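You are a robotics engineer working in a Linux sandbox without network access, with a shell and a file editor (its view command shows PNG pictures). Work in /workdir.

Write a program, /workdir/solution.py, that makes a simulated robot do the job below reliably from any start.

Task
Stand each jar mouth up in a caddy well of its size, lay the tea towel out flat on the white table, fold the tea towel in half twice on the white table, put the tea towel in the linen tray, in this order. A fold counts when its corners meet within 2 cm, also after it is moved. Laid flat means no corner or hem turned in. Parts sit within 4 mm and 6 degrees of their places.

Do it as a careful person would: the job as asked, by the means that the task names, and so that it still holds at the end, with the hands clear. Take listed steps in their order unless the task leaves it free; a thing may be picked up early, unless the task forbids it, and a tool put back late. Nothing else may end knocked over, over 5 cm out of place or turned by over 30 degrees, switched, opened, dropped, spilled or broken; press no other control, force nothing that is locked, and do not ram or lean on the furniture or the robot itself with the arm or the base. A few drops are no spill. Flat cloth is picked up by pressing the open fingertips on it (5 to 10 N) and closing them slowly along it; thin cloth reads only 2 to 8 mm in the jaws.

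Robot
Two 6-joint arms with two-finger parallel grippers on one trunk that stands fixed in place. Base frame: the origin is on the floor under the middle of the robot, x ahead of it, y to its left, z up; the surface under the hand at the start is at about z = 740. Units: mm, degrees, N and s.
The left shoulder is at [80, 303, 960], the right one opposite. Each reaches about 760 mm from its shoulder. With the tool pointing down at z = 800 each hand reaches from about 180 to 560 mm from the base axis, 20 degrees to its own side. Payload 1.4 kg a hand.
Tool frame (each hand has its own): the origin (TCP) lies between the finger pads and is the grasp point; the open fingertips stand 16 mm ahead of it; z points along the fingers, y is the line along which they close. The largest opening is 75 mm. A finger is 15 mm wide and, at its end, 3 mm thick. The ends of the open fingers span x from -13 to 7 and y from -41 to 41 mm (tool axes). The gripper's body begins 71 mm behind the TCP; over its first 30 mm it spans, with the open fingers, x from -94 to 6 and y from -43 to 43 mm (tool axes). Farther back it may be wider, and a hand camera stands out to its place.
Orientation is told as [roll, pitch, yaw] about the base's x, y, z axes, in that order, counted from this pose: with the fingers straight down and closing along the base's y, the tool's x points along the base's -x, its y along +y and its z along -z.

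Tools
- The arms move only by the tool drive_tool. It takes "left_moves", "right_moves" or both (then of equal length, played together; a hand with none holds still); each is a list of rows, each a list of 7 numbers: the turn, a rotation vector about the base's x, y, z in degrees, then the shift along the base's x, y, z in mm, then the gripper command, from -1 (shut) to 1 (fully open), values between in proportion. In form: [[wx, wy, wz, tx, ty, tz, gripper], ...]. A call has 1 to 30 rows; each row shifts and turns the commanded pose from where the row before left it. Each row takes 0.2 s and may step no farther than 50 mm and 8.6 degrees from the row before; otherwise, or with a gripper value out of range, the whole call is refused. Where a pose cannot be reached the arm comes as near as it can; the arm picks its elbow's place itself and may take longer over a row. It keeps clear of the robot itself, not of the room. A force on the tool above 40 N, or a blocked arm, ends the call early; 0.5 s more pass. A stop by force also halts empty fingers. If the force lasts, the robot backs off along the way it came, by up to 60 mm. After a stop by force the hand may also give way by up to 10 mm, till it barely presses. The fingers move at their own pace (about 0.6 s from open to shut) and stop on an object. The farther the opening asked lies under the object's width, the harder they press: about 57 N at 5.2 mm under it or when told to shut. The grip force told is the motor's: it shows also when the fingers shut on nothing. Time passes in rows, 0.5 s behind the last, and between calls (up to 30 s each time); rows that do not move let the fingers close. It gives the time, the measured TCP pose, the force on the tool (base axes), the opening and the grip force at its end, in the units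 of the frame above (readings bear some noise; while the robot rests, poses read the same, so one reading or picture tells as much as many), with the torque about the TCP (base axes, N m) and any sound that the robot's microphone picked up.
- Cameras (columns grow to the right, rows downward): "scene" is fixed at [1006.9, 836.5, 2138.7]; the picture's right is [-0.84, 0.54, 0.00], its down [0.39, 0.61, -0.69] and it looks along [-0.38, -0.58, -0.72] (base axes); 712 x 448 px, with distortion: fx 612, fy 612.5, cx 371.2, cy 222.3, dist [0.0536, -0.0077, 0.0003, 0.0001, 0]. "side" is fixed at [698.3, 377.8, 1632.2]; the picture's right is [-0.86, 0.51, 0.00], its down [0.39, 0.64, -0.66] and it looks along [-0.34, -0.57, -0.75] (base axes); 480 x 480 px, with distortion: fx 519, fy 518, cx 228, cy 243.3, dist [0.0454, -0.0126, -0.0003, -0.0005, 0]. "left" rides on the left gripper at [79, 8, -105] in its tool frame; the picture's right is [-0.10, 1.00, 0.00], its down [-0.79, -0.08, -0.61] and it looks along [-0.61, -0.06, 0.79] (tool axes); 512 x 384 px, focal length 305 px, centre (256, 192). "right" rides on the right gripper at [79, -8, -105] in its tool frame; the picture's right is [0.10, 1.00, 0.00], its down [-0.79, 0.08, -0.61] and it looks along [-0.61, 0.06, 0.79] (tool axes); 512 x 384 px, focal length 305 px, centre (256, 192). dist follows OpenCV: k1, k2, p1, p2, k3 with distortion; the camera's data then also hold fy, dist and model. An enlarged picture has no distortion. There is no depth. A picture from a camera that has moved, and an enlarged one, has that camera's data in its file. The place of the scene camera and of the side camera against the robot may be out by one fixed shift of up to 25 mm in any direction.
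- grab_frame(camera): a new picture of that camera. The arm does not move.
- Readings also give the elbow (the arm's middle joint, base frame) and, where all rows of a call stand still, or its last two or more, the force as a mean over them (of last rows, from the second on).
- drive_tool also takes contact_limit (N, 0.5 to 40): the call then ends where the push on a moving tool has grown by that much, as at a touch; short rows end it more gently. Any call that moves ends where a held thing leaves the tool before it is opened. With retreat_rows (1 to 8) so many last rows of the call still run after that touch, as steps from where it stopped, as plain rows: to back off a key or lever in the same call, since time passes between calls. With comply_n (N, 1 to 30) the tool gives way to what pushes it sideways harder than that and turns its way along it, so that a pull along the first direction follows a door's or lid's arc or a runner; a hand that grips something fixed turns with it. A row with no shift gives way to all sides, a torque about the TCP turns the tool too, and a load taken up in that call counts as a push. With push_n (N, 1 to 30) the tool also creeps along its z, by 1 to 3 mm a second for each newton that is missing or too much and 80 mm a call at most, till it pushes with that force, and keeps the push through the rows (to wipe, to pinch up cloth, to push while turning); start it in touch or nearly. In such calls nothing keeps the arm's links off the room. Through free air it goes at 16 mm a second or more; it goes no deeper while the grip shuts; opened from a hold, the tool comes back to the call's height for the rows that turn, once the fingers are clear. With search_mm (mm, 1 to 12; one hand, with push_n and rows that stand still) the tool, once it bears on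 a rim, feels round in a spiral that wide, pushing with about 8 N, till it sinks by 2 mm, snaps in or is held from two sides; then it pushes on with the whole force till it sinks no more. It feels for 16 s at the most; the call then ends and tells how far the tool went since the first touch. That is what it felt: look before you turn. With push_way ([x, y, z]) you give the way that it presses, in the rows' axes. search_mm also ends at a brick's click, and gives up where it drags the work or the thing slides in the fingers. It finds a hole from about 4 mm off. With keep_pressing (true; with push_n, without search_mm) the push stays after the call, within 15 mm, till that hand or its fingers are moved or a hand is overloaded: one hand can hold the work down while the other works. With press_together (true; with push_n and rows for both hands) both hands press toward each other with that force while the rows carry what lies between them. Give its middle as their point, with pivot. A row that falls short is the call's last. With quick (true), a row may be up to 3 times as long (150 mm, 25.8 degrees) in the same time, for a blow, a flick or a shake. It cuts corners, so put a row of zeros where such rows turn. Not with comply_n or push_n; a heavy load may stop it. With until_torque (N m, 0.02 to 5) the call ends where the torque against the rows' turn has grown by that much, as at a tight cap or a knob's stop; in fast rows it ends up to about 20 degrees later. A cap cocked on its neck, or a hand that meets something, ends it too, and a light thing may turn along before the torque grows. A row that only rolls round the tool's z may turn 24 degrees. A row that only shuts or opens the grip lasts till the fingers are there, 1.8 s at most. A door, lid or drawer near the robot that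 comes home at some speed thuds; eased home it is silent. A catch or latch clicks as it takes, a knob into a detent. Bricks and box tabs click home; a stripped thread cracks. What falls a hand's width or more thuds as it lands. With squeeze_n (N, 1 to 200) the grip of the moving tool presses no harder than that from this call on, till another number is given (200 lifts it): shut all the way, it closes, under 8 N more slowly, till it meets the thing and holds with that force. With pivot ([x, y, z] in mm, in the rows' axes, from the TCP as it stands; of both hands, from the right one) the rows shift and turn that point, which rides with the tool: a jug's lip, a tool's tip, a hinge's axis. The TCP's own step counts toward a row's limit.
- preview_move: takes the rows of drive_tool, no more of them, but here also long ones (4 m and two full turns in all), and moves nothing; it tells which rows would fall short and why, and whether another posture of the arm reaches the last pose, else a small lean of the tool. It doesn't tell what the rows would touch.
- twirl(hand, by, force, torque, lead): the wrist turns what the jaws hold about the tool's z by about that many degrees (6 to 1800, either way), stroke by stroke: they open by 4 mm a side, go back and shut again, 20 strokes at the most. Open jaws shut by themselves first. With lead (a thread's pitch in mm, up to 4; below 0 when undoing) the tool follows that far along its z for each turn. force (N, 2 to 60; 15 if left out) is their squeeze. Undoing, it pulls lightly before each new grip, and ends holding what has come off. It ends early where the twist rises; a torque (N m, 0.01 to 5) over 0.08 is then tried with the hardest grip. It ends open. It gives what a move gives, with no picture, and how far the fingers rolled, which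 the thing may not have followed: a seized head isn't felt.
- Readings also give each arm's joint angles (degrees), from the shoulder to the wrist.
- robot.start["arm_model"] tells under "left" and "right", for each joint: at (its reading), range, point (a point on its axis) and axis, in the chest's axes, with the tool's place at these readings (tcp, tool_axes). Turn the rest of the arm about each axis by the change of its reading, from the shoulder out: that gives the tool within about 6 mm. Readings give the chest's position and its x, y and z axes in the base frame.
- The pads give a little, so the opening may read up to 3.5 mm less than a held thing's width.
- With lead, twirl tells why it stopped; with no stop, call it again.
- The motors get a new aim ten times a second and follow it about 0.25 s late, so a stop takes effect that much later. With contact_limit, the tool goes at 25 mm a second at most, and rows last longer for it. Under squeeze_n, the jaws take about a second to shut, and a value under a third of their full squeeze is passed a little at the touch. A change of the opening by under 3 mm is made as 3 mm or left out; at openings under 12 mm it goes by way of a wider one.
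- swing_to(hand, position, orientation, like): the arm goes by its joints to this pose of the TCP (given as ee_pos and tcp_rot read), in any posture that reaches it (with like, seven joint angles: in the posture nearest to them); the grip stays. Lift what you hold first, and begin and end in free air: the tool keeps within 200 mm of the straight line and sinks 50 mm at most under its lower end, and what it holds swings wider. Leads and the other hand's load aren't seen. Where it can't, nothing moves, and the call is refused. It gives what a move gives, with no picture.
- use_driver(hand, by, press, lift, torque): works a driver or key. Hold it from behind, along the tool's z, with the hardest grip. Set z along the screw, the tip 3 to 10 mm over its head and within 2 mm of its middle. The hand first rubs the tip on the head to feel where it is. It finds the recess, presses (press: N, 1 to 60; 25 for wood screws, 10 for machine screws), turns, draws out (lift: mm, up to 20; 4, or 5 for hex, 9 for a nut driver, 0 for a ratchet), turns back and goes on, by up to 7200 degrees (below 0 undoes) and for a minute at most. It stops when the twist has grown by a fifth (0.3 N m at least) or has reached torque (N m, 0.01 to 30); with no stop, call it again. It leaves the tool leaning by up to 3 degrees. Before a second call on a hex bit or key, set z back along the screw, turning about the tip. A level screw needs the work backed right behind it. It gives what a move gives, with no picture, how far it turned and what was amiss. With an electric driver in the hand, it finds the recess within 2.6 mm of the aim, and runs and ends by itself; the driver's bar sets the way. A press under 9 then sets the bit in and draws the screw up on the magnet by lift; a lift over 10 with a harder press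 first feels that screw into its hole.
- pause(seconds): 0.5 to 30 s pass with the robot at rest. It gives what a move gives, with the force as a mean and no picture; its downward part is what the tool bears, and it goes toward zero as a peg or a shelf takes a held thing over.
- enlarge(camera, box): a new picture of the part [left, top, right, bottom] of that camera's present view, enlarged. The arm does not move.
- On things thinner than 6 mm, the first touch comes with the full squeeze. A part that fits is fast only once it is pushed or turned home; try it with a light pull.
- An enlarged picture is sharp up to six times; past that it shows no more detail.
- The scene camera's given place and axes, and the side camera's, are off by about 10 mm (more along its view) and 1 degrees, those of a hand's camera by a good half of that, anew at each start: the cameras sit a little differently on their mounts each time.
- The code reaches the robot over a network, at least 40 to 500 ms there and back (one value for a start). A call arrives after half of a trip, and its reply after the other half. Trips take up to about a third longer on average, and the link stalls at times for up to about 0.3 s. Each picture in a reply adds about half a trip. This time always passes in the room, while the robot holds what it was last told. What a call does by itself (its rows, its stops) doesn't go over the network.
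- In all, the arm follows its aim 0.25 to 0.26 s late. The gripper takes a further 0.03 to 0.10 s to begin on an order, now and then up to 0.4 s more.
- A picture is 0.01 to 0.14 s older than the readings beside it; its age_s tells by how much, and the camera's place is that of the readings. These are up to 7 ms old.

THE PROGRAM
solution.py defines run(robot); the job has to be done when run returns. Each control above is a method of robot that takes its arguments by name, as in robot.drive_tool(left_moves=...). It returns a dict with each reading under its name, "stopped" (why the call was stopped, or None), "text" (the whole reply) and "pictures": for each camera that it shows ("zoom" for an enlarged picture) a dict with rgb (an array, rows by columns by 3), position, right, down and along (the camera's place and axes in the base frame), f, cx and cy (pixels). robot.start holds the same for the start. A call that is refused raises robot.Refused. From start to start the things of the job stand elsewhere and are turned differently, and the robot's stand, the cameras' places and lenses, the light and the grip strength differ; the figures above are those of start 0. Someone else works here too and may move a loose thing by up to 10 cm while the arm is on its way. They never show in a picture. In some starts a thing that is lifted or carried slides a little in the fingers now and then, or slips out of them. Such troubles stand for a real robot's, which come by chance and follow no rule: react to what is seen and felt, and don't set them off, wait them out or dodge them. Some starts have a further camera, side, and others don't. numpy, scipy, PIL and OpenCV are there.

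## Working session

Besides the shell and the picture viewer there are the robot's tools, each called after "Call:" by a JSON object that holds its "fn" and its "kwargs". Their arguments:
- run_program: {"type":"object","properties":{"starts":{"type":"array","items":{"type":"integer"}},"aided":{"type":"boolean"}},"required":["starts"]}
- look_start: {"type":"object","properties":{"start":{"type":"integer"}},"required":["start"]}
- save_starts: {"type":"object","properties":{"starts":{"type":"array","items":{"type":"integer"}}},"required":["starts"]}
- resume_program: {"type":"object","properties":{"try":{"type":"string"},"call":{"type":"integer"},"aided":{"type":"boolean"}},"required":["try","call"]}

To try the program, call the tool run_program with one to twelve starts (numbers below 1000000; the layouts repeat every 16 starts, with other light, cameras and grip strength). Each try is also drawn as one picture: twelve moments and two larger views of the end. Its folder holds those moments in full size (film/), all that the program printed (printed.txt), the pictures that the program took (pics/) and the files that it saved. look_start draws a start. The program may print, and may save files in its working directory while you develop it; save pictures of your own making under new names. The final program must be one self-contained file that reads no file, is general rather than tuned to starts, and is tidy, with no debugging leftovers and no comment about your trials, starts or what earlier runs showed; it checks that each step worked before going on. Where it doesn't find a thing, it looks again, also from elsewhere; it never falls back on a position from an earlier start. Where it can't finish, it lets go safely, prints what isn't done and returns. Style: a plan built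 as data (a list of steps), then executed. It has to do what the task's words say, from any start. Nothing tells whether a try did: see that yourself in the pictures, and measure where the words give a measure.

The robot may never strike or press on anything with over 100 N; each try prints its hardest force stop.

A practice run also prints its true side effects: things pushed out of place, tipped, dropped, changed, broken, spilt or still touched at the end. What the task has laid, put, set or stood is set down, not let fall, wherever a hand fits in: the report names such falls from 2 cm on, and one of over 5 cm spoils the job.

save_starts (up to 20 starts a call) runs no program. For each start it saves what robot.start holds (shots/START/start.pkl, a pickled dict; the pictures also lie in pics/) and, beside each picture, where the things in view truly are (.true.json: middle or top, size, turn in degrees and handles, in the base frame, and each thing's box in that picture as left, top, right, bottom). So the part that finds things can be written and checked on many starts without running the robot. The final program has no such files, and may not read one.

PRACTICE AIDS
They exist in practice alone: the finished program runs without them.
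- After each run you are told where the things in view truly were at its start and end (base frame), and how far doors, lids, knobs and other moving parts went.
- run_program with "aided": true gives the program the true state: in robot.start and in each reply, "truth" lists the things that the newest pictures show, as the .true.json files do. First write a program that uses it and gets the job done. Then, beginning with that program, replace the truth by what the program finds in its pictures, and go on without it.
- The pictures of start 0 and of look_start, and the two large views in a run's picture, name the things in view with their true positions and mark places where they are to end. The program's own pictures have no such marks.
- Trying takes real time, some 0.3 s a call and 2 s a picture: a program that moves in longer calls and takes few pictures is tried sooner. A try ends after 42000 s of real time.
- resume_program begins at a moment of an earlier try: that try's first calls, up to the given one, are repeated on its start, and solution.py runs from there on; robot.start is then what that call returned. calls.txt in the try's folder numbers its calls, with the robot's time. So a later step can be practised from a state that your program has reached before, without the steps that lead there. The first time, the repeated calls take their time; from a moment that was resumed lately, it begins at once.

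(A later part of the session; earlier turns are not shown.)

```bash
cd /workdir; python3 dev/sum.py 076 32 45 36 39 40 43 47 | grep -v "^$\|STEP find\|STEP stand"
```

```text
== 076_start32
   STEP lay the tea towel out flat r347
    t179 a0.19 r30 o0.23 > TIP c3.5
    t199 a0.35 r41 o0.39 > TIP c8.5
    t224 a0.50 r187 o0.53 > TIP c9.0
   STEP FAILED the tea towel is not in sight r938
   STEP lay the tea towel out flat r948
   STEP FAILED the tea towel is not in sight r990
   END ma r997 c65
== 076_start36
   STEP lay the tea towel out flat r347
    t173 a0.19 r35 o0.27 > TIP c4.3
    t200 a0.30 r89 o0.34 > TIP c5.0
    t228 a0.56 r175 o0.58 > CORNER c3.9
    t251 a0.98 r10 o0.98 err[7 4 2 5] z[10 3 1 1]
   STEP fold the tea towel in half r875 > RESTING_TOUCH c4.0
    t274 a0.97 r15 o0.97 err[10 3 4 5] z[5 4 1 1] > MIDDLE c1.5
    t304 a0.49 r14 o0.51 gaps[16 23 315 311 302 323]
   STEP fold the tea towel in half again r1146 > RESTING_TOUCH c3.7
    t325 a0.44 r16 o0.49 gaps[17 24 311 307 299 319]
   STEP FAILED the corners of the second fold do not meet r1245
   STEP lay the tea towel out flat r1253 > TOP_LAYER c12.9
    t360 a0.72 r23 o0.76 > CORNER c9.2
    t390 a0.73 r50 o0.77 > CORNER c4.3
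    t414 a0.84 r30 o0.86 > CORNER c7.6 !!the fingers do not catch the tow
    t465 a0.85 r29 o0.85 > CORNER c5.2
    t488 a0.78 r19 o0.79 > CORNER c7.2
    t520 a0.74 r25 o0.76 > CORNER c4.1
    t549 a0.82 r35 o0.83 > CORNER c7.7 !!the fingers do not catch the tow
    t604 a0.78 r39 o0.8 > CORNER c5.3
    t631 a0.77 r39 o0.78 > CORNER c7.8
    t657 a0.63 r21 o0.65
   STEP FAILED the tea towel does not come to lie flat r2955
   STEP lay the tea towel out flat r2963 > CORNER c2.2
    t688 a0.90 r14 o0.9 err[11 7 10 19] z[13 1 1 1] > CORNER c6.9
    t717 a0.87 r22 o0.87 > CORNER c4.1
    t745 a0.89 r27 o0.89 err[19 8 13 49] z[2 15 1 1] > CORNER c19.0
    t768 a0.79 r49 o0.82 > CORNER c4.1
    t793 a0.77 r35 o0.8 > TIP c3.8
    t818 a0.50 r120 o0.55 > CORNER c7.9
    t844 a0.96 r17 o0.95 err[4 3 17 34] z[10 5 1 1]
   STEP fold the tea towel in half r4057 > MIDDLE c1.4
    t878 a0.50 r12 o0.49 gaps[9 35 297 307 313 292]
   STEP fold the tea towel in half again r4201 > RESTING_TOUCH c3.9
    t901 a0.44 r16 o0.48 gaps[18 35 297 297 312 283]
   STEP FAILED the corners of the second fold do not meet r4287
   STEP lay the tea towel out flat r4298 > TOP_LAYER c15.9
    t954 a0.36 r42 o0.42 gaps[42 107 197 230 265 169] > TIP c3.5
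    t979 a0.31 r47 o0.38 > TIP c6.4
    t1003 a0.25 r102 o0.3 > TIP c4.1
    t1027 a0.27 r92 o0.34 > TIP c4.1
    t1051 a0.45 r107 o0.51 > CORNER c8.7
    t1075 a0.69 r46 o0.72 > CORNER c4.1 !!the tea towel has been moved
    t1090 a0.71 r42 o0.72 > CORNER c4.1 !!the tea towel has been moved
    t1105 a0.68 r31 o0.72 > CORNER c4.1 !!the tea towel has been moved
    t1120 a0.69 r33 o0.72 > CORNER c4.1 !!the tea towel has been moved
    t1135 a0.69 r33 o0.72
   STEP FAILED the tea towel does not come to lie flat r5493
   END ma r5498 c340
== 076_start39
   STEP lay the tea towel out flat r458
    t230 a0.17 r38 o0.23 > TIP c3.1
    t256 a0.53 r156 o0.58 > CORNER c7.6
    t281 a0.60 r22 o0.63 > TOP_LAYER c4.9
    t309 a0.53 r39 o0.57 > CORNER c7.1 !!the fingers do not catch the tow
    t356 a0.53 r25 o0.58 > TOP_LAYER c2.9
    t383 a0.48 r158 o0.53 > CORNER c7.1
    t409 a0.61 r21 o0.64 > TOP_LAYER c5.0
    t437 a0.81 r31 o0.84 > CORNER c8.2
    t459 a0.99 r17 o0.99 err[6 2 5 24] z[1 1 11 1] VETO > CORNER c4.4
    t488 a0.96 r15 o0.97 err[8 4 6 13] z[13 1 8 1] > CORNER c8.4
    t516 a0.88 r23 o0.87
   STEP FAILED the tea towel does not come to lie flat r2026
   STEP lay the tea towel out flat r2034 > CORNER c4.2
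    t547 a0.99 r16 o1.0 err[10 8 5 9] z[1 1 9 1]
   STEP fold the tea towel in half r2143 > MIDDLE c1.0
    t583 a0.48 r26 o0.5 gaps[25 22 303 311 300 312]
   STEP FAILED the corners of the first fold do not meet r2297
   STEP lay the tea towel out flat r2306 > TOP_LAYER c7.2
    t619 a0.41 r23 o0.44 gaps[44 40 266 282 252 291] > CORNER c4.2
    t649 a0.46 r46 o0.48 > CORNER c7.2
    t673 a0.31 r113 o0.38 > TIP c2.7
    t697 a0.76 r13 o0.78 > CORNER c4.9
    t726 a0.78 r13 o0.81 > CORNER c7.1
    t757 a0.69 r25 o0.73 > CORNER c4.1
    t779 a0.77 r15 o0.78 > CORNER c7.1
    t811 a0.64 r23 o0.67 > CORNER c4.2
    t842 a0.78 r17 o0.81 > CORNER c7.1
    t874 a0.75 r23 o0.78
   STEP FAILED the tea towel does not come to lie flat r3849
   END ma r3857 c188
== 076_start40
   STEP lay the tea towel out flat r447
    t244 a0.20 r23 o0.25 > TOP_LAYER c2.7
    t286 a0.57 r32 o0.61 > CORNER c4.3
    t308 a0.96 r27 o0.97 err[9 3 3 39] z[1 11 1 1] > CORNER c2.0
    t331 a0.95 r21 o0.97 err[5 11 4 15] z[5 12 7 1] > CORNER c4.6
    t358 a0.94 r22 o0.96 err[15 6 8 35] z[1 11 4 4] > CORNER c2.1
    t387 a0.98 r16 o0.99 err[4 8 6 11] z[4 11 8 24] VETO > CORNER c4.6
    t416 a0.96 r32 o0.97 err[10 10 5 56] z[2 16 1 1] > CORNER c4.3
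    t441 a0.87 r26 o0.89 err[5 11 34 25] z[2 16 1 6] > CORNER c4.0
    t463 a1.00 r20 o1.0 err[7 8 7 29] z[3 16 1 1] VETO > CORNER c2.1
    t492 a0.97 r16 o0.98 err[7 9 4 26] z[2 15 4 1] > CORNER c4.7
    t522 a0.90 r26 o0.92 err[38 15 7 27] z[1 19 1 1]
   STEP FAILED the tea towel does not come to lie flat r1805
   STEP lay the tea towel out flat r1812 > CORNER c2.0
    t548 a0.98 r17 o0.98 err[9 7 3 18] z[3 17 7 1]
   STEP fold the tea towel in half r1933 > RESTING_TOUCH c2.9
    t568 a0.97 r24 o0.97 err[10 15 3 17] z[4 17 7 1]
   STEP FAILED the corners of the first fold do not meet r2012
   STEP lay the tea towel out flat r2018 > CORNER c5.0
    t601 a0.97 r17 o0.98 err[7 7 11 22] z[2 15 7 1] > CORNER c8.4
    t630 a0.75 r35 o0.78 > CORNER c4.1
    t654 a0.91 r54 o0.94 err[1 14 11 77] z[6 27 8 1] > CORNER c8.8
    t680 a0.64 r81 o0.68 > CORNER c4.1
    t704 a0.97 r22 o0.97 err[6 7 5 28] z[8 8 2 1] > CORNER c8.3
    t734 a0.98 r18 o0.99 err[4 11 5 6] z[10 12 2 13]
   STEP fold the tea towel in half r2880 > MIDDLE c1.1
    t765 a0.48 r12 o0.52 gaps[89 20 305 258 316 245]
   STEP fold the tea towel in half again r3006 > RESTING_TOUCH c3.8
    t787 a0.47 r16 o0.51 gaps[93 24 304 258 314 245] > HOOK c17.3
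    t858 a0.29 r41 o0.34
   STEP FAILED the corners of the second fold do not meet r3458
   STEP lay the tea towel out flat r3467 > TIP c2.9
    t885 a0.27 r52 o0.34 > TIP c4.9
    t909 a0.31 r34 o0.37 gaps[223 288 83 10 217 295] > TIP c4.5
    t934 a0.32 r45 o0.36 > TIP c3.7
    t960 a0.44 r75 o0.47 > TIP c3.5
    t986 a0.40 r119 o0.46 > CORNER c4.2
    t1009 a0.64 r131 o0.67 > CORNER c4.1
    t1031 a0.91 r36 o0.94 err[4 61 7 5] z[1 12 6 6] > CORNER c4.0
    t1055 a0.95 r40 o0.96 err[4 61 7 8] z[1 6 3 6] > CORNER c4.2
    t1077 a0.84 r25 o0.85 > CORNER c4.0
    t1101 a0.96 r36 o0.97 err[6 50 11 10] z[1 10 2 2]
   STEP FAILED the tea towel does not come to lie flat r5012
   END ma r5020 c280
== 076_start43
   STEP lay the tea towel out flat r344
    t198 a0.20 r47 o0.25 > TIP c19.5
    t226 a0.35 r169 o0.39 > CORNER c13.9
    t266 a0.63 r40 o0.66 > TIP c3.5
    t286 a0.32 r91 o0.36 > CORNER c10.3
    t330 a0.22 r89 o0.27 > TIP c17.6
    t358 a0.19 r52 o0.24 > TIP c1.8
    t379 a0.31 r28 o0.36 > TOP_LAYER c14.6 !!a move fell short: left hand out
    t409 a0.17 r32 o0.25 > TIP c9.2
    t437 a0.23 r71 o0.28 > TIP c11.6
    t462 a0.30 r118 o0.37 > TIP c18.3
    t495 a0.24 r29 o0.3
   STEP FAILED the tea towel does not come to lie flat r2462
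   STEP lay the tea towel out flat r2470 > TOP_LAYER c2.5
    t518 a0.23 r105 o0.29 > TIP c19.0
    t545 a0.38 r115 o0.44 > TIP c3.1
    t565 a0.28 r90 o0.33 > TIP c21.2
    t594 a0.30 r89 o0.36 > TIP c3.1
    t614 a0.31 r94 o0.38 > CORNER c6.1
    t636 a0.28 r117 o0.36 > TIP c21.7
    t662 a0.28 r41 o0.37 > TIP c2.3
    t682 a0.31 r70 o0.37 > TIP c20.8
    t710 a0.36 r154 o0.44 > TIP c2.4
    t732 a0.28 r42 o0.35
   STEP FAILED the tea towel does not come to lie flat r4145
   END ma r4153 c270
== 076_start45
   STEP lay the tea towel out flat r374
    t189 a0.21 r44 o0.24 > TIP c19.9
    t214 a0.20 r68 o0.24 > TIP c7.6
    t250 a0.20 r83 o0.4 > TIP c15.1 !!swing_to was refused: it found n
   STEP FAILED swing_to was refused: it found no way there; not r1173
   STEP lay the tea towel out flat r1178
   STEP FAILED swing_to was refused: it found no way there; not r1184
   END ma r1188 c57
== 076_start47
   STEP lay the tea towel out flat r385
    t180 a0.21 r53 o0.26 > TIP c6.7
    t206 a0.43 r121 o0.46 > CORNER c5.9
    t228 a0.84 r13 o0.84 > CORNER c5.9
    t257 a0.91 r21 o0.9 err[11 12 5 37] z[1 1 1 1] > CORNER c2.8
    t284 a1.01 r17 o0.99 err[2 12 13 8] z[1 1 1 4]
   STEP fold the tea towel in half r1045 > RESTING_TOUCH c2.0
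    t304 a0.81 r33 o0.82
   STEP FAILED the corners of the first fold do not meet r1142
   STEP lay the tea towel out flat r1153 > CORNER c6.1
    t330 a0.98 r8 o0.96 err[12 5 5 8] z[4 1 1 6]
   STEP fold the tea towel in half r1294 > MIDDLE c1.3
    t362 a0.55 r13 o0.55 gaps[38 31 314 307 317 308]
   STEP fold the tea towel in half again r1484 > RESTING_TOUCH c3.8
    t384 a0.50 r11 o0.53 gaps[38 31 305 295 307 297] > HOOK c21.4 !!a move fell short: right hand ou !!a move fell short: right hand ou
    t415 a0.50 r10 o0.53 gaps[38 31 305 295 307 297] > HOOK c21.6
    t473 a0.24 r21 o0.28 gaps[72 65 29 31 91 49]
   STEP put the tea towel in the linen tray r1956 > TOWING c4.0
    t505 a0.16 r12 o0.26 gaps[30 55 30 81 77 48]
   STEP FAILED the folds have come apart r2084
   STEP lay the tea towel out flat r2094 > TOP_LAYER c3.8
    t536 a0.26 r86 o0.31 > CORNER c9.3
    t560 a0.41 r17 o0.43 gaps[13 33 283 297 304 275] > TOP_LAYER c6.1
    t603 a0.89 r21 o0.89 err[23 15 4 33] z[1 11 8 2] > CORNER c10.5
    t630 a0.82 r23 o0.83 > CORNER c5.6
    t659 a0.94 r28 o0.92 err[25 13 4 13] z[1 12 9 8] > CORNER c10.5
    t681 a0.94 r24 o0.94 err[17 11 2 22] z[1 10 9 1] > CORNER c5.6
    t711 a0.94 r18 o0.93 err[5 12 4 25] z[1 11 2 1] > CORNER c10.5
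    t740 a0.88 r21 o0.88 > CORNER c5.6
    t769 a0.96 r24 o0.94 err[10 14 4 16] z[1 10 3 6] > CORNER c10.5
    t796 a0.97 r12 o0.96 err[12 8 7 16] z[1 12 10 1]
   STEP fold the tea towel in half r3881 > MIDDLE c1.6
    t827 a0.49 r9 o0.5 gaps[10 18 305 306 310 300]
   STEP fold the tea towel in half again r4034 > RESTING_TOUCH c4.1
    t849 a0.46 r9 o0.48 gaps[9 21 298 297 301 293] > HOOK c19.6
    t913 a0.21 r15 o0.24 gaps[36 6 50 44 51 41]
   STEP put the tea towel in the linen tray r4546 > TOWING c3.1
    t945 a0.18 r39 o0.28 gaps[29 23 81 68 64 77]
   STEP FAILED the tea towel is out of reach r4661
   STEP lay the tea towel out flat r4674
    t959 a0.18 r40 o0.28 gaps[29 23 81 68 64 77] > TIP c4.0
    t979 a0.30 r45 o0.36 > TIP c5.2
    t1003 a0.54 r52 o0.58 > CORNER c5.7
    t1029 a0.79 r50 o0.83 > CORNER c9.6
    t1053 a0.71 r36 o0.74 > CORNER c5.7
    t1076 a0.85 r24 o0.87 > CORNER c4.7
    t1106 a0.97 r37 o0.95 err[2 26 8 27] z[3 13 1 1] > CORNER c3.0
    t1132 a1.00 r36 o0.97 err[2 29 12 8] z[1 3 1 1] > CORNER c5.4
    t1159 a0.88 r33 o0.88 > CORNER c2.8
    t1183 a0.95 r29 o0.94 err[3 35 4 10] z[3 1 1 8] > CORNER c5.2
    t1206 a0.85 r28 o0.85
   STEP FAILED the tea towel does not come to lie flat r6169
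   STEP lay the tea towel out flat r6181 > CORNER c2.8
    t1234 a1.00 r25 o0.98 err[7 20 8 13] z[2 10 1 11] > CORNER c5.4
    t1264 a0.88 r21 o0.87 > CORNER c2.8
    t1290 a1.00 r15 o0.98 err[4 15 6 6] z[2 11 1 1]
   STEP fold the tea towel in half r6764
   ENOUGH r6779 c397
   END ma r6779 c397
```

```bash
cd /workdir; cat dev/mont.py; python3 dev/mont.py 7 270 runs/076_start35; ls runs/076_start35 | head -80 | tr '\n' ' '
```

```text
import sys,glob,cv2,numpy as np
n=int(sys.argv[1]); size=int(sys.argv[2]); rows=[]
for d in sys.argv[3:]:
    fs=sorted(glob.glob(d+'/t*[0-9].png'),key=lambda f:int(f.split('/t')[-1][:-4]))[:n]
    if not fs: continue
    ims=[cv2.resize(cv2.imread(f),(size,size),interpolation=cv2.INTER_AREA) for f in fs]; cv2.putText(ims[0],d.split('start')[-1].strip('/'),(3,size-6),0,.6,(0,0,200),2)
    rows.append(np.hstack(ims+[0*ims[0]]*(n-len(ims))))
cv2.imwrite('/workdir/view/a.png',np.vstack(rows))
calls.txt film film.png log.pk out.txt pics printed.txt solution.py step0.pk step1.pk t177.pk t177.png t202.pk t202.png t227.pk t227.png t251.pk t251.png t275.pk t275.png t299.pk t299.png t326.pk t326.png t350.pk t350.png t375.pk t375.png t403.pk t403.png t437.pk t437.png t465.pk t465.png t491.pk t491.png t514.pk t514.png t537.pk t537.png t562.pk t562.png t585.pk t585.png t610.pk t610.png t637.pk t637.png t659.pk t659.png t688.pk t688.png 
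```

View /workdir/view/a.png

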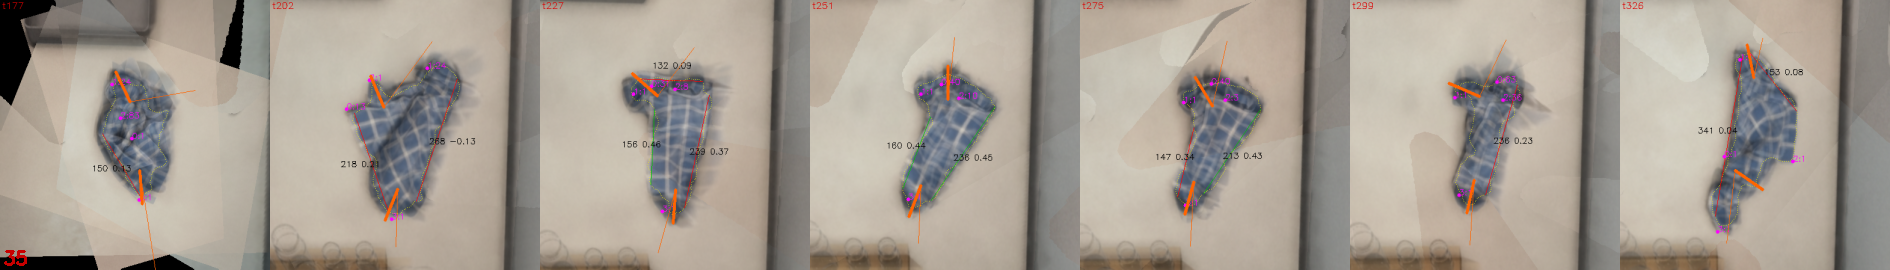

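```bash
cd /workdir; cat > dev/hauls.py <<'E'
import sys,re,glob
for d in sorted(glob.glob('/workdir/runs/%s*'%sys.argv[1])):
    s=d.split('start')[-1]
    if len(sys.argv)>3 and s not in sys.argv[3:]: continue
    cur=None; last=''
    for l in open(d+'/out.txt'):
        l=l.replace('array(','').replace('.,',',').replace('.])',']').replace("'",''); l=re.sub(r'[ ,]+',' ',l).replace('[ ','[').strip()
        m=re.match(r'\[(\d+) \d+s r(\d+) c(\d+)\] (.*)',l)
        if not m: continue
        n,r,c,t=m.groups()
        if t.startswith('HAUL') and 'Hooking' not in t: cur=(s,last,t.split()[2]); txt=' '.join(t.split()[3:6])
        elif cur and t.startswith(('pinch','carry')):
            g=re.search(r'\[\([lr] .*?\)\]',t); txt+=' '+t[0]+(g.group(0) if g else t[5:40])
        elif cur and t.startswith('send TROUBLE'): txt+=' S%s'%n
        elif t.startswith('see_towel'):
            a=re.search(r'\((t\d+) area (\S+)',t)
            if a:
                if cur and re.match(sys.argv[2],cur[2]): print(*cur[:2],'>',a.group(2),txt)
                last=' '.join(a.groups()); cur=None
E
python3 dev/hauls.py 076 TIP 35 36 38 40 43 47 | cut -c1-150
```

```text
35 t177 0.16 > 0.30 c5.4 gap39 turn18 p[(r 4.5 54) (l 2.5 24)] c[(r 4.5 54) (l 2.5 23)]
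35 t202 0.30 > 0.23 c6.4 gap58 turn20 p[(r 3.2 54) (l 2.5 25)] c[(r 3.2 54) (l 2.5 24)]
35 t227 0.23 > 0.23 c6.2 gap36 turn21 p[(r 3.8 54) (l 3.9 18)] c[(r 3.8 54) (l 3.2 54)]
35 t251 0.23 > 0.21 c5.9 gap55 turn-8 p[(r 3.9 54) (l 3.9 54)] c[(r 3.9 54) (l 3.8 54)]
35 t275 0.21 > 0.15 c6.0 gap50 turn-4 p[(r 7.0 34) (l 11.4 54)] c[(r 6.9 34) (l 12.0 54)]
35 t299 0.15 > 0.25 c7.5 gap64 turn6 p[(r 3.6 55) (l 3.8 54)] c[(r 3.6 54) (l 3.8 54)]
35 t326 0.25 > 0.18 c4.8 gap65 turn-1 p[(r 4.5 8) (l 3.6 54)] c[(r 4.5 9) (l 3.5 54)]
35 t350 0.18 > 0.19 c5.8 gap56 turn-1 p[(r 5.2 7) (l 4.2 54)] c[(r 5.5 8) (l 4.2 54)]
35 t403 0.24 > 0.31 c6.1 gap45 turn-4 p[(r 7.5 40) (l 3.6 54)] c[(r 7.7 41) (l 3.5 54)]
35 t437 0.31 > 0.35 c4.5 gap51 turn7 p[(r 3.2 54) (l 3.6 16)] c[(r 3.2 54) (l 3.6 16)]
35 t465 0.35 > 0.44 c6.0 gap81 turn-13 p[(r 3.4 17) (l 6.2 24)] c[(r 3.2 17) (l 4.4 54)]
36 t173 0.19 > 0.30 c4.3 gap32 turn13 S183 p[(r 6.6 31) (l 2.4 20)] c[(r 6.3 29) (l 2.4 19)]
36 t200 0.30 > 0.56 c5.0 gap63 turn-7 p[(r 2.4 55) (l 3.1 13)] c[(r 2.4 54) (l 2.8 12)]
36 t793 0.77 > 0.50 c3.8 gap171 turn-47 p[(r 2.4 20) (l 3.1 55)] c[(r 2.4 19) (l 3.1 55)]
36 t954 0.36 > 0.31 c3.5 gap57 turn-21 p[(r 3.8 55) (l 2.8 24)] c[(r 3.8 55) (l 2.8 24)]
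36 t979 0.31 > 0.25 c6.4 gap35 turn1 p[(r 3.5 55) (l 3.1 19)] c[(r 3.5 55) (l 3.1 18)]
36 t1003 0.25 > 0.27 c4.1 gap66 turn-5 p[(r 3.1 55) (l 4.2 56)] c[(r 3.1 56) (l 4.2 55)]
36 t1027 0.27 > 0.45 c4.1 gap50 turn3 p[(r 2.1 9) (l 3.8 33)] c[(r 2.1 9) (l 3.8 55)]
38 t211 0.20 > 0.22 c2.2 gap37 turn4 p[(r 5.8 36) (l 3.8 22)] c[(r 4.8 60) (l 3.8 22)]
38 t236 0.22 > 0.87 c4.1 gap44 turn23 p[(r 2.9 27) (l 3.2 24)] c[(r 2.9 27) (l 3.2 24)]
40 t858 0.29 > 0.27 c2.9 gap37 turn27 p[(r 6.6 26) (l 3.9 42)] c[(r 6.2 24) (l 3.9 42)]
40 t885 0.27 > 0.31 c4.9 gap55 turn10 p[(l 3.9 16) (r 5.5 38)] c[(l 3.9 16) (r 5.1 37)]
40 t909 0.31 > 0.32 c4.5 gap55 turn21 p[(r 3.9 54) (l 3.1 9)] c[(r 3.9 53) (l 3.1 9)]
40 t934 0.32 > 0.44 c3.7 gap54 turn-19 p[(r 3.9 53) (l 3.5 10)] c[(r 3.9 53) (l 3.1 10)]
40 t960 0.44 > 0.40 c3.5 gap104 turn4 p[(r 3.1 20) (l 2.0 16)] c[(r 2.7 20) (l 2.0 16)]
43 t198 0.20 > 0.35 c19.5 gap25 turn-88 p[(l 3.4 52) (r 3.6 52)] c[(l 3.2 52) (r 3.6 52)]
43 t266 0.63 > 0.32 c3.5 gap999 turn-32 p[(l 2.5 38)] c[(l 2.5 38)]
43 t330 0.22 > 0.19 c17.6 gap25 turn-72 p[(l 3.2 52) (r 9.9 52)] c[(l 3.2 51) (r 3.4 52)]
43 t358 0.19 > 0.31 c1.8 gap999 turn32 p[(l 3.6 52)] c[(l 3.4 52)]
43 t409 0.17 > 0.23 c9.2 gap30 turn-42 p[(r 3.4 52) (l 3.4 52)] c[(r 3.4 52) (l 3.6 52)]
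43 t437 0.23 > 0.30 c11.6 gap117 turn16 p[(l 2.1 16) (r 3.2 52)] c[(l 2.1 16) (r 3.2 52)]
43 t462 0.30 > 0.24 c18.3 gap38 turn-107 S474 p[(l 5.7 39) (r 4.0 52)] c[(l 5.5 37) (r 4.0 52)]
43 t518 0.23 > 0.38 c19.0 gap31 turn-59 p[(l 4.0 52) (r 2.9 24)] c[(l 4.0 52) (r 2.9 24)]
43 t545 0.38 > 0.28 c3.1 gap999 turn43 p[(l 2.9 52)] c[(l 2.9 51)]
43 t565 0.28 > 0.30 c21.2 gap29 turn-69 p[(l 4.2 52) (r 5.1 52)] c[(l 4.0 52) (r 4.9 52)]
43 t594 0.30 > 0.31 c3.1 gap999 turn52 p[(l 3.2 20)] c[(l 3.2 19)]
43 t636 0.28 > 0.28 c21.7 gap27 turn-73 p[(l 3.2 52) (r 2.3 52)] c[(l 2.9 52) (r 2.3 52)]
43 t662 0.28 > 0.31 c2.3 gap999 turn40 p[(l 3.4 21)] c[(l 3.4 21)]
43 t682 0.31 > 0.36 c20.8 gap36 turn-71 p[(l 3.4 17) (r 3.6 52)] c[(l 3.0 14) (r 3.4 52)]
43 t710 0.36 > 0.28 c2.4 gap999 turn83 S719 p[(l 3.0 20)] c[(l 3.0 19)]
47 t180 0.21 > 0.43 c6.7 gap51 turn15 p[(l 2.9 60) (r 4.2 10)] c[(l 2.9 59) (r 4.2 10)]
47 t959 0.18 > 0.30 c4.0 gap999 turn-48 p[(r 13.1 45)] c[(r 12.0 39)]
47 t979 0.30 > 0.54 c5.2 gap58 turn-23 p[(l 3.5 9) (r 3.8 19)] c[(l 3.7 10) (r 3.8 19)]
```

```bash
cd /workdir; cat > dev/seg.py <<'E'
import sys,re,glob
for d in sorted(glob.glob('/workdir/runs/%s*'%sys.argv[1])):
    s=d.split('start')[-1]; on=False
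    if len(sys.argv)>3 and s not in sys.argv[3:]: continue
    for l in open(d+'/out.txt'):
        l=l.replace('array(','').replace('.,',',').replace('.])',']').replace("'",''); l=re.sub(r'[ ,]+',' ',l).replace('[ ','[').strip()
        m=re.match(r'\[(\d+) \d+s r(\d+) c(\d+)\] (.*)',l)
        if not m: continue
        n,r,c,t=m.groups()
        if t.startswith('HAUL') and 'Hooking' not in t: on=bool(re.match(sys.argv[2],t.split()[2]))
        if t.startswith(('SAVED','STEP')): on=False
        if on: print(s if t.startswith('HAUL') else '  ',n,t[:230])
E
python3 dev/seg.py 076 HOOK 33 34 38 47 | grep -v TROUBLE
```

```text
33 295 HAUL Doubling HOOK c20.1 gap47 turn4 l [479 53]>[566 65] r [456 -59]>[548 -74]
   298 sight (left [2 -13] true corners [[-4.0 -1.0] [19.0 5.0]])
33 298 HAUL Hooking HOOK c8.7 gap25 turn-59 l [400 141]>[479 53] r [336 42]>[340 57]
   304 sight (right [-4 -4] true corners [[-4.0 -1.0] [19.0 5.0]])
   311 pinch ([[0 -18 8]] [(l 46.3 0) (r 7.0 51)] [[326 65 41] [349 61 2] [632 90 1] [619 83 11]] [46 18 296 285 310 272])
   323 done [[327 120 17] [344 95 1] [633 88 1] [618 82 12]] [34 20 294 289 309 275] [(l 2.3 60) (r 63.7 0)]
   325 sight (right [-12 -15] true corners [[18.0 -2.0] [-2.0 -25.0]])
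   334 pinch ([[5 -2 14]] [(l 2.3 60) (r 2.9 60)] [[328 109 16] [348 93 1] [634 65 1] [621 60 11]] [30 17 297 287 309 275])
   337 carry ([[0 0 3] [0 3 4]] [(l 2.3 60) (r 3.1 60)] [[479 130 25] [487 97 4] [454 132 3] [468 125 1]] [40 16 27 48 33 34])
   342 done [[476 130 26] [486 98 4] [454 132 3] [468 125 1]] [40 16 27 47 32 33] (local [[0 10 18] [24 -14 -4] [-20 2 -6] [-4 2 -8]])
34 288 HAUL Doubling HOOK c18.6 gap49 turn0 l [492 31]>[571 76] r [476 -84]>[553 -60]
   291 sight (left [0 -2] true corners [[3.0 2.0] [2.0 -9.0]])
34 291 HAUL Hooking HOOK c7.9 gap25 turn-59 l [408 114]>[492 31] r [351 11]>[353 27]
   297 sight (right [-0 -11] true corners [[3.0 2.0] [2.0 -9.0]])
   304 pinch ([[-3 -13 9]] [(l 45.6 0) (r 3.6 19)] [[338 41 9] [356 51 1] [639 58 1] [639 65 4]] [23 8 303 283 302 283])
   317 done [[344 63 5] [341 72 1] [639 58 1] [637 65 3]] [10 8 293 299 295 296] [(l 2.4 54) (r 64.4 0)]
   319 sight (right [-14 -15] true corners [[6.0 1.0] [3.0 -8.0]])
   328 pinch ([[8 2 18]] [(l 2.4 54) (r 2.8 54)] [[350 56 9] [341 65 1] [637 29 1] [634 32 3]] [15 5 284 298 288 294])
   332 carry ([[1 -3 4] [4 5 4]] [(l 2.4 54) (r 2.8 54)] [[480 133 11] [446 119 2] [460 133 2] [471 129 1]] [39 12 14 21 22 28])
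   337 done [[476 133 11] [442 118 3] [455 133 2] [467 130 1]] [39 12 14 20 23 28] (local [[12 11 7] [-12 -17 -1] [-6 2 -2] [6 4 -3]])
38 438 HAUL Doubling HOOK c19.0 gap47 turn8 l [488 -25]>[571 77] r [457 -136]>[553 -58]
   441 sight (left [-1 -5] true corners [[-1.0 16.0] [-11.0 15.0]])
38 441 HAUL Hooking HOOK c7.7 gap24 turn-59 l [415 67]>[488 -25] r [345 -26]>[349 -10]
   447 sight (right [-6 0] true corners [[-1.0 16.0] [-11.0 15.0]])
   460 pinch ([[6 -20 14]] [(l 45.8 0) (r 2.9 12)] [[335 -13 13] [343 -14 14] [633 -12 14] [626 5 11]] [8 19 291 290 298 283])
   472 done [[334 30 6] [340 13 20] [624 -7 13] [614 9 12]] [23 20 281 285 293 273] [(l 2.2 60) (r 63.7 0)]
   474 sight (right [-15 -15] true corners [[-5.0 -2.0] [4.0 14.0]])
38 534 HAUL Doubling HOOK c17.4 gap45 turn11 l [477 -22]>[571 81] r [442 -129]>[553 -62]
   537 sight (left [-2 7] true corners [[-3.0 1.0] [8.0 15.0]])
38 537 HAUL Hooking HOOK c6.1 gap23 turn-59 l [407 72]>[477 -22] r [333 -18]>[338 -3]
   543 sight (right [-2 2] true corners [[-3.0 1.0] [8.0 15.0]])
   554 pinch ([[3 -25 13]] [(l 46.1 0) (r 3.2 60)] [[326 -12 16] [330 -13 32] [624 -13 13] [617 3 11]] [17 18 291 295 298 288])
   567 done [[342 49 1] [351 44 13] [612 -8 13] [604 8 12]] [16 18 265 266 276 255] [(l 2.6 60) (r 64.3 0)]
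   569 sight (right [-15 -15] true corners [[10.0 -16.0] [20.0 -13.0]])
   579 pinch ([[9 1 21]] [(l 2.6 60) (r 2.6 60)] [[344 49 1] [347 41 10] [607 -23 16] [602 -8 15]] [12 16 265 267 273 260])
   583 carry ([[0 -5 6] [0 7 5]] [(l 2.6 60) (r 2.2 60)] [[461 146 1] [485 133 7] [491 151 1] [489 156 3]] [28 5 30 20 30 24])
   588 done [[463 137 1] [486 125 9] [494 142 1] [492 147 3]] [27 6 30 21 31 24] (local [[-18 -10 -2] [8 -11 6] [7 9 -2] [3 12 0]])
47 389 HAUL Doubling HOOK c21.4 gap43 turn9 l [440 -79]>[569 75] r [402 -204]>[551 -66]
   392 sight (left [7 7] true corners [[8.0 3.0] [9.0 32.0]])
47 392 HAUL Hooking HOOK c8.7 gap27 turn-59 l [370 15]>[440 -79] r [296 -76]>[301 -61]
   398 sight (right [9 5] true corners [[8.0 3.0] [9.0 32.0]])
   400 resync
   401 resync
   401 send right hand out of reach approached as far as the arm can
   403 resync
   404 resync
   404 send right hand out of reach approached as far as the arm can
47 421 HAUL Doubling HOOK c21.6 gap45 turn9 l [440 -79]>[569 75] r [404 -204]>[551 -67]
   424 sight (left [-2 7] true corners [[8.0 2.0] [8.0 32.0]])
47 424 HAUL Hooking HOOK c8.9 gap23 turn-59 l [370 14]>[440 -79] r [297 -77]>[302 -62]
   430 sight (right [1 4] true corners [[8.0 2.0] [8.0 32.0]])
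   437 pinch ([[-4 -12 10]] [(l 45.6 0) (r 3.0 24)] [[590 -62 1] [579 -102 3] [295 -61 24] [286 -57 7]] [42 20 304 288 296 297])
   448 done [[582 -61 1] [574 -101 3] [294 -52 23] [311 -32 1]] [41 35 272 285 289 271] [(l 1.9 60) (r 64.2 0)]
   450 sight (right [-15 -15] true corners [[20.0 5.0] [7.0 28.0]])
   458 pinch ([[6 -3 19]] [(l 1.9 60) (r 1.8 60)] [[583 -69 1] [566 -114 3] [302 -71 34] [306 -33 1]] [48 51 279 270 283 272])
   461 carry ([[-2 -1 4] [-4 2 2]] [(l 1.9 60) (r 1.8 60)] [[476 158 22] [467 96 2] [441 83 16] [464 143 4]] [66 66 26 32 83 47])
   466 done [[484 170 5] [464 101 2] [437 93 16] [463 150 2]] [72 65 29 31 91 49] (local [[1 47 -1] [14 -24 -4] [-7 -43 10] [-8 20 -4]])
47 856 HAUL Doubling HOOK c19.6 gap43 turn11 l [460 -57]>[570 69] r [424 -161]>[552 -61]
   859 sight (left [2 2] true corners [[7.0 12.0] [11.0 14.0]])
47 859 HAUL Hooking HOOK c6.1 gap26 turn-59 l [392 38]>[460 -57] r [316 -51]>[322 -36]
   865 sight (right [0 -4] true corners [[7.0 12.0] [11.0 14.0]])
   872 pinch ([[3 -16 11]] [(l 45.4 0) (r 3.8 14)] [[314 -30 26] [321 -34 40] [616 -61 7] [614 -41 18]] [16 23 300 297 303 294])
   885 done [[320 16 5] [321 -4 30] [612 -59 6] [604 -39 22]] [32 27 290 297 301 286] [(l 3.0 60) (r 63.7 0)]
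   887 sight (right [-10 -14] true corners [[4.0 -15.0] [9.0 5.0]])
   896 pinch ([[11 -2 17]] [(l 3.0 60) (r 2.6 60)] [[320 16 3] [316 -13 25] [604 -86 6] [604 -62 20]] [37 28 295 297 302 292])
   902 carry ([[0 -7 9] [1 6 5]] [(l 2.9 60) (r 2.7 60)] [[514 137 21] [490 107 41] [465 126 2] [471 122 1]] [44 7 50 50 54 46])
   907 done [[503 141 26] [487 110 35] [461 125 2] [465 120 1]] [36 6 50 44 51 41] (local [[14 26 10] [13 -9 19] [-16 -7 -14] [-10 -10 -15]])
```

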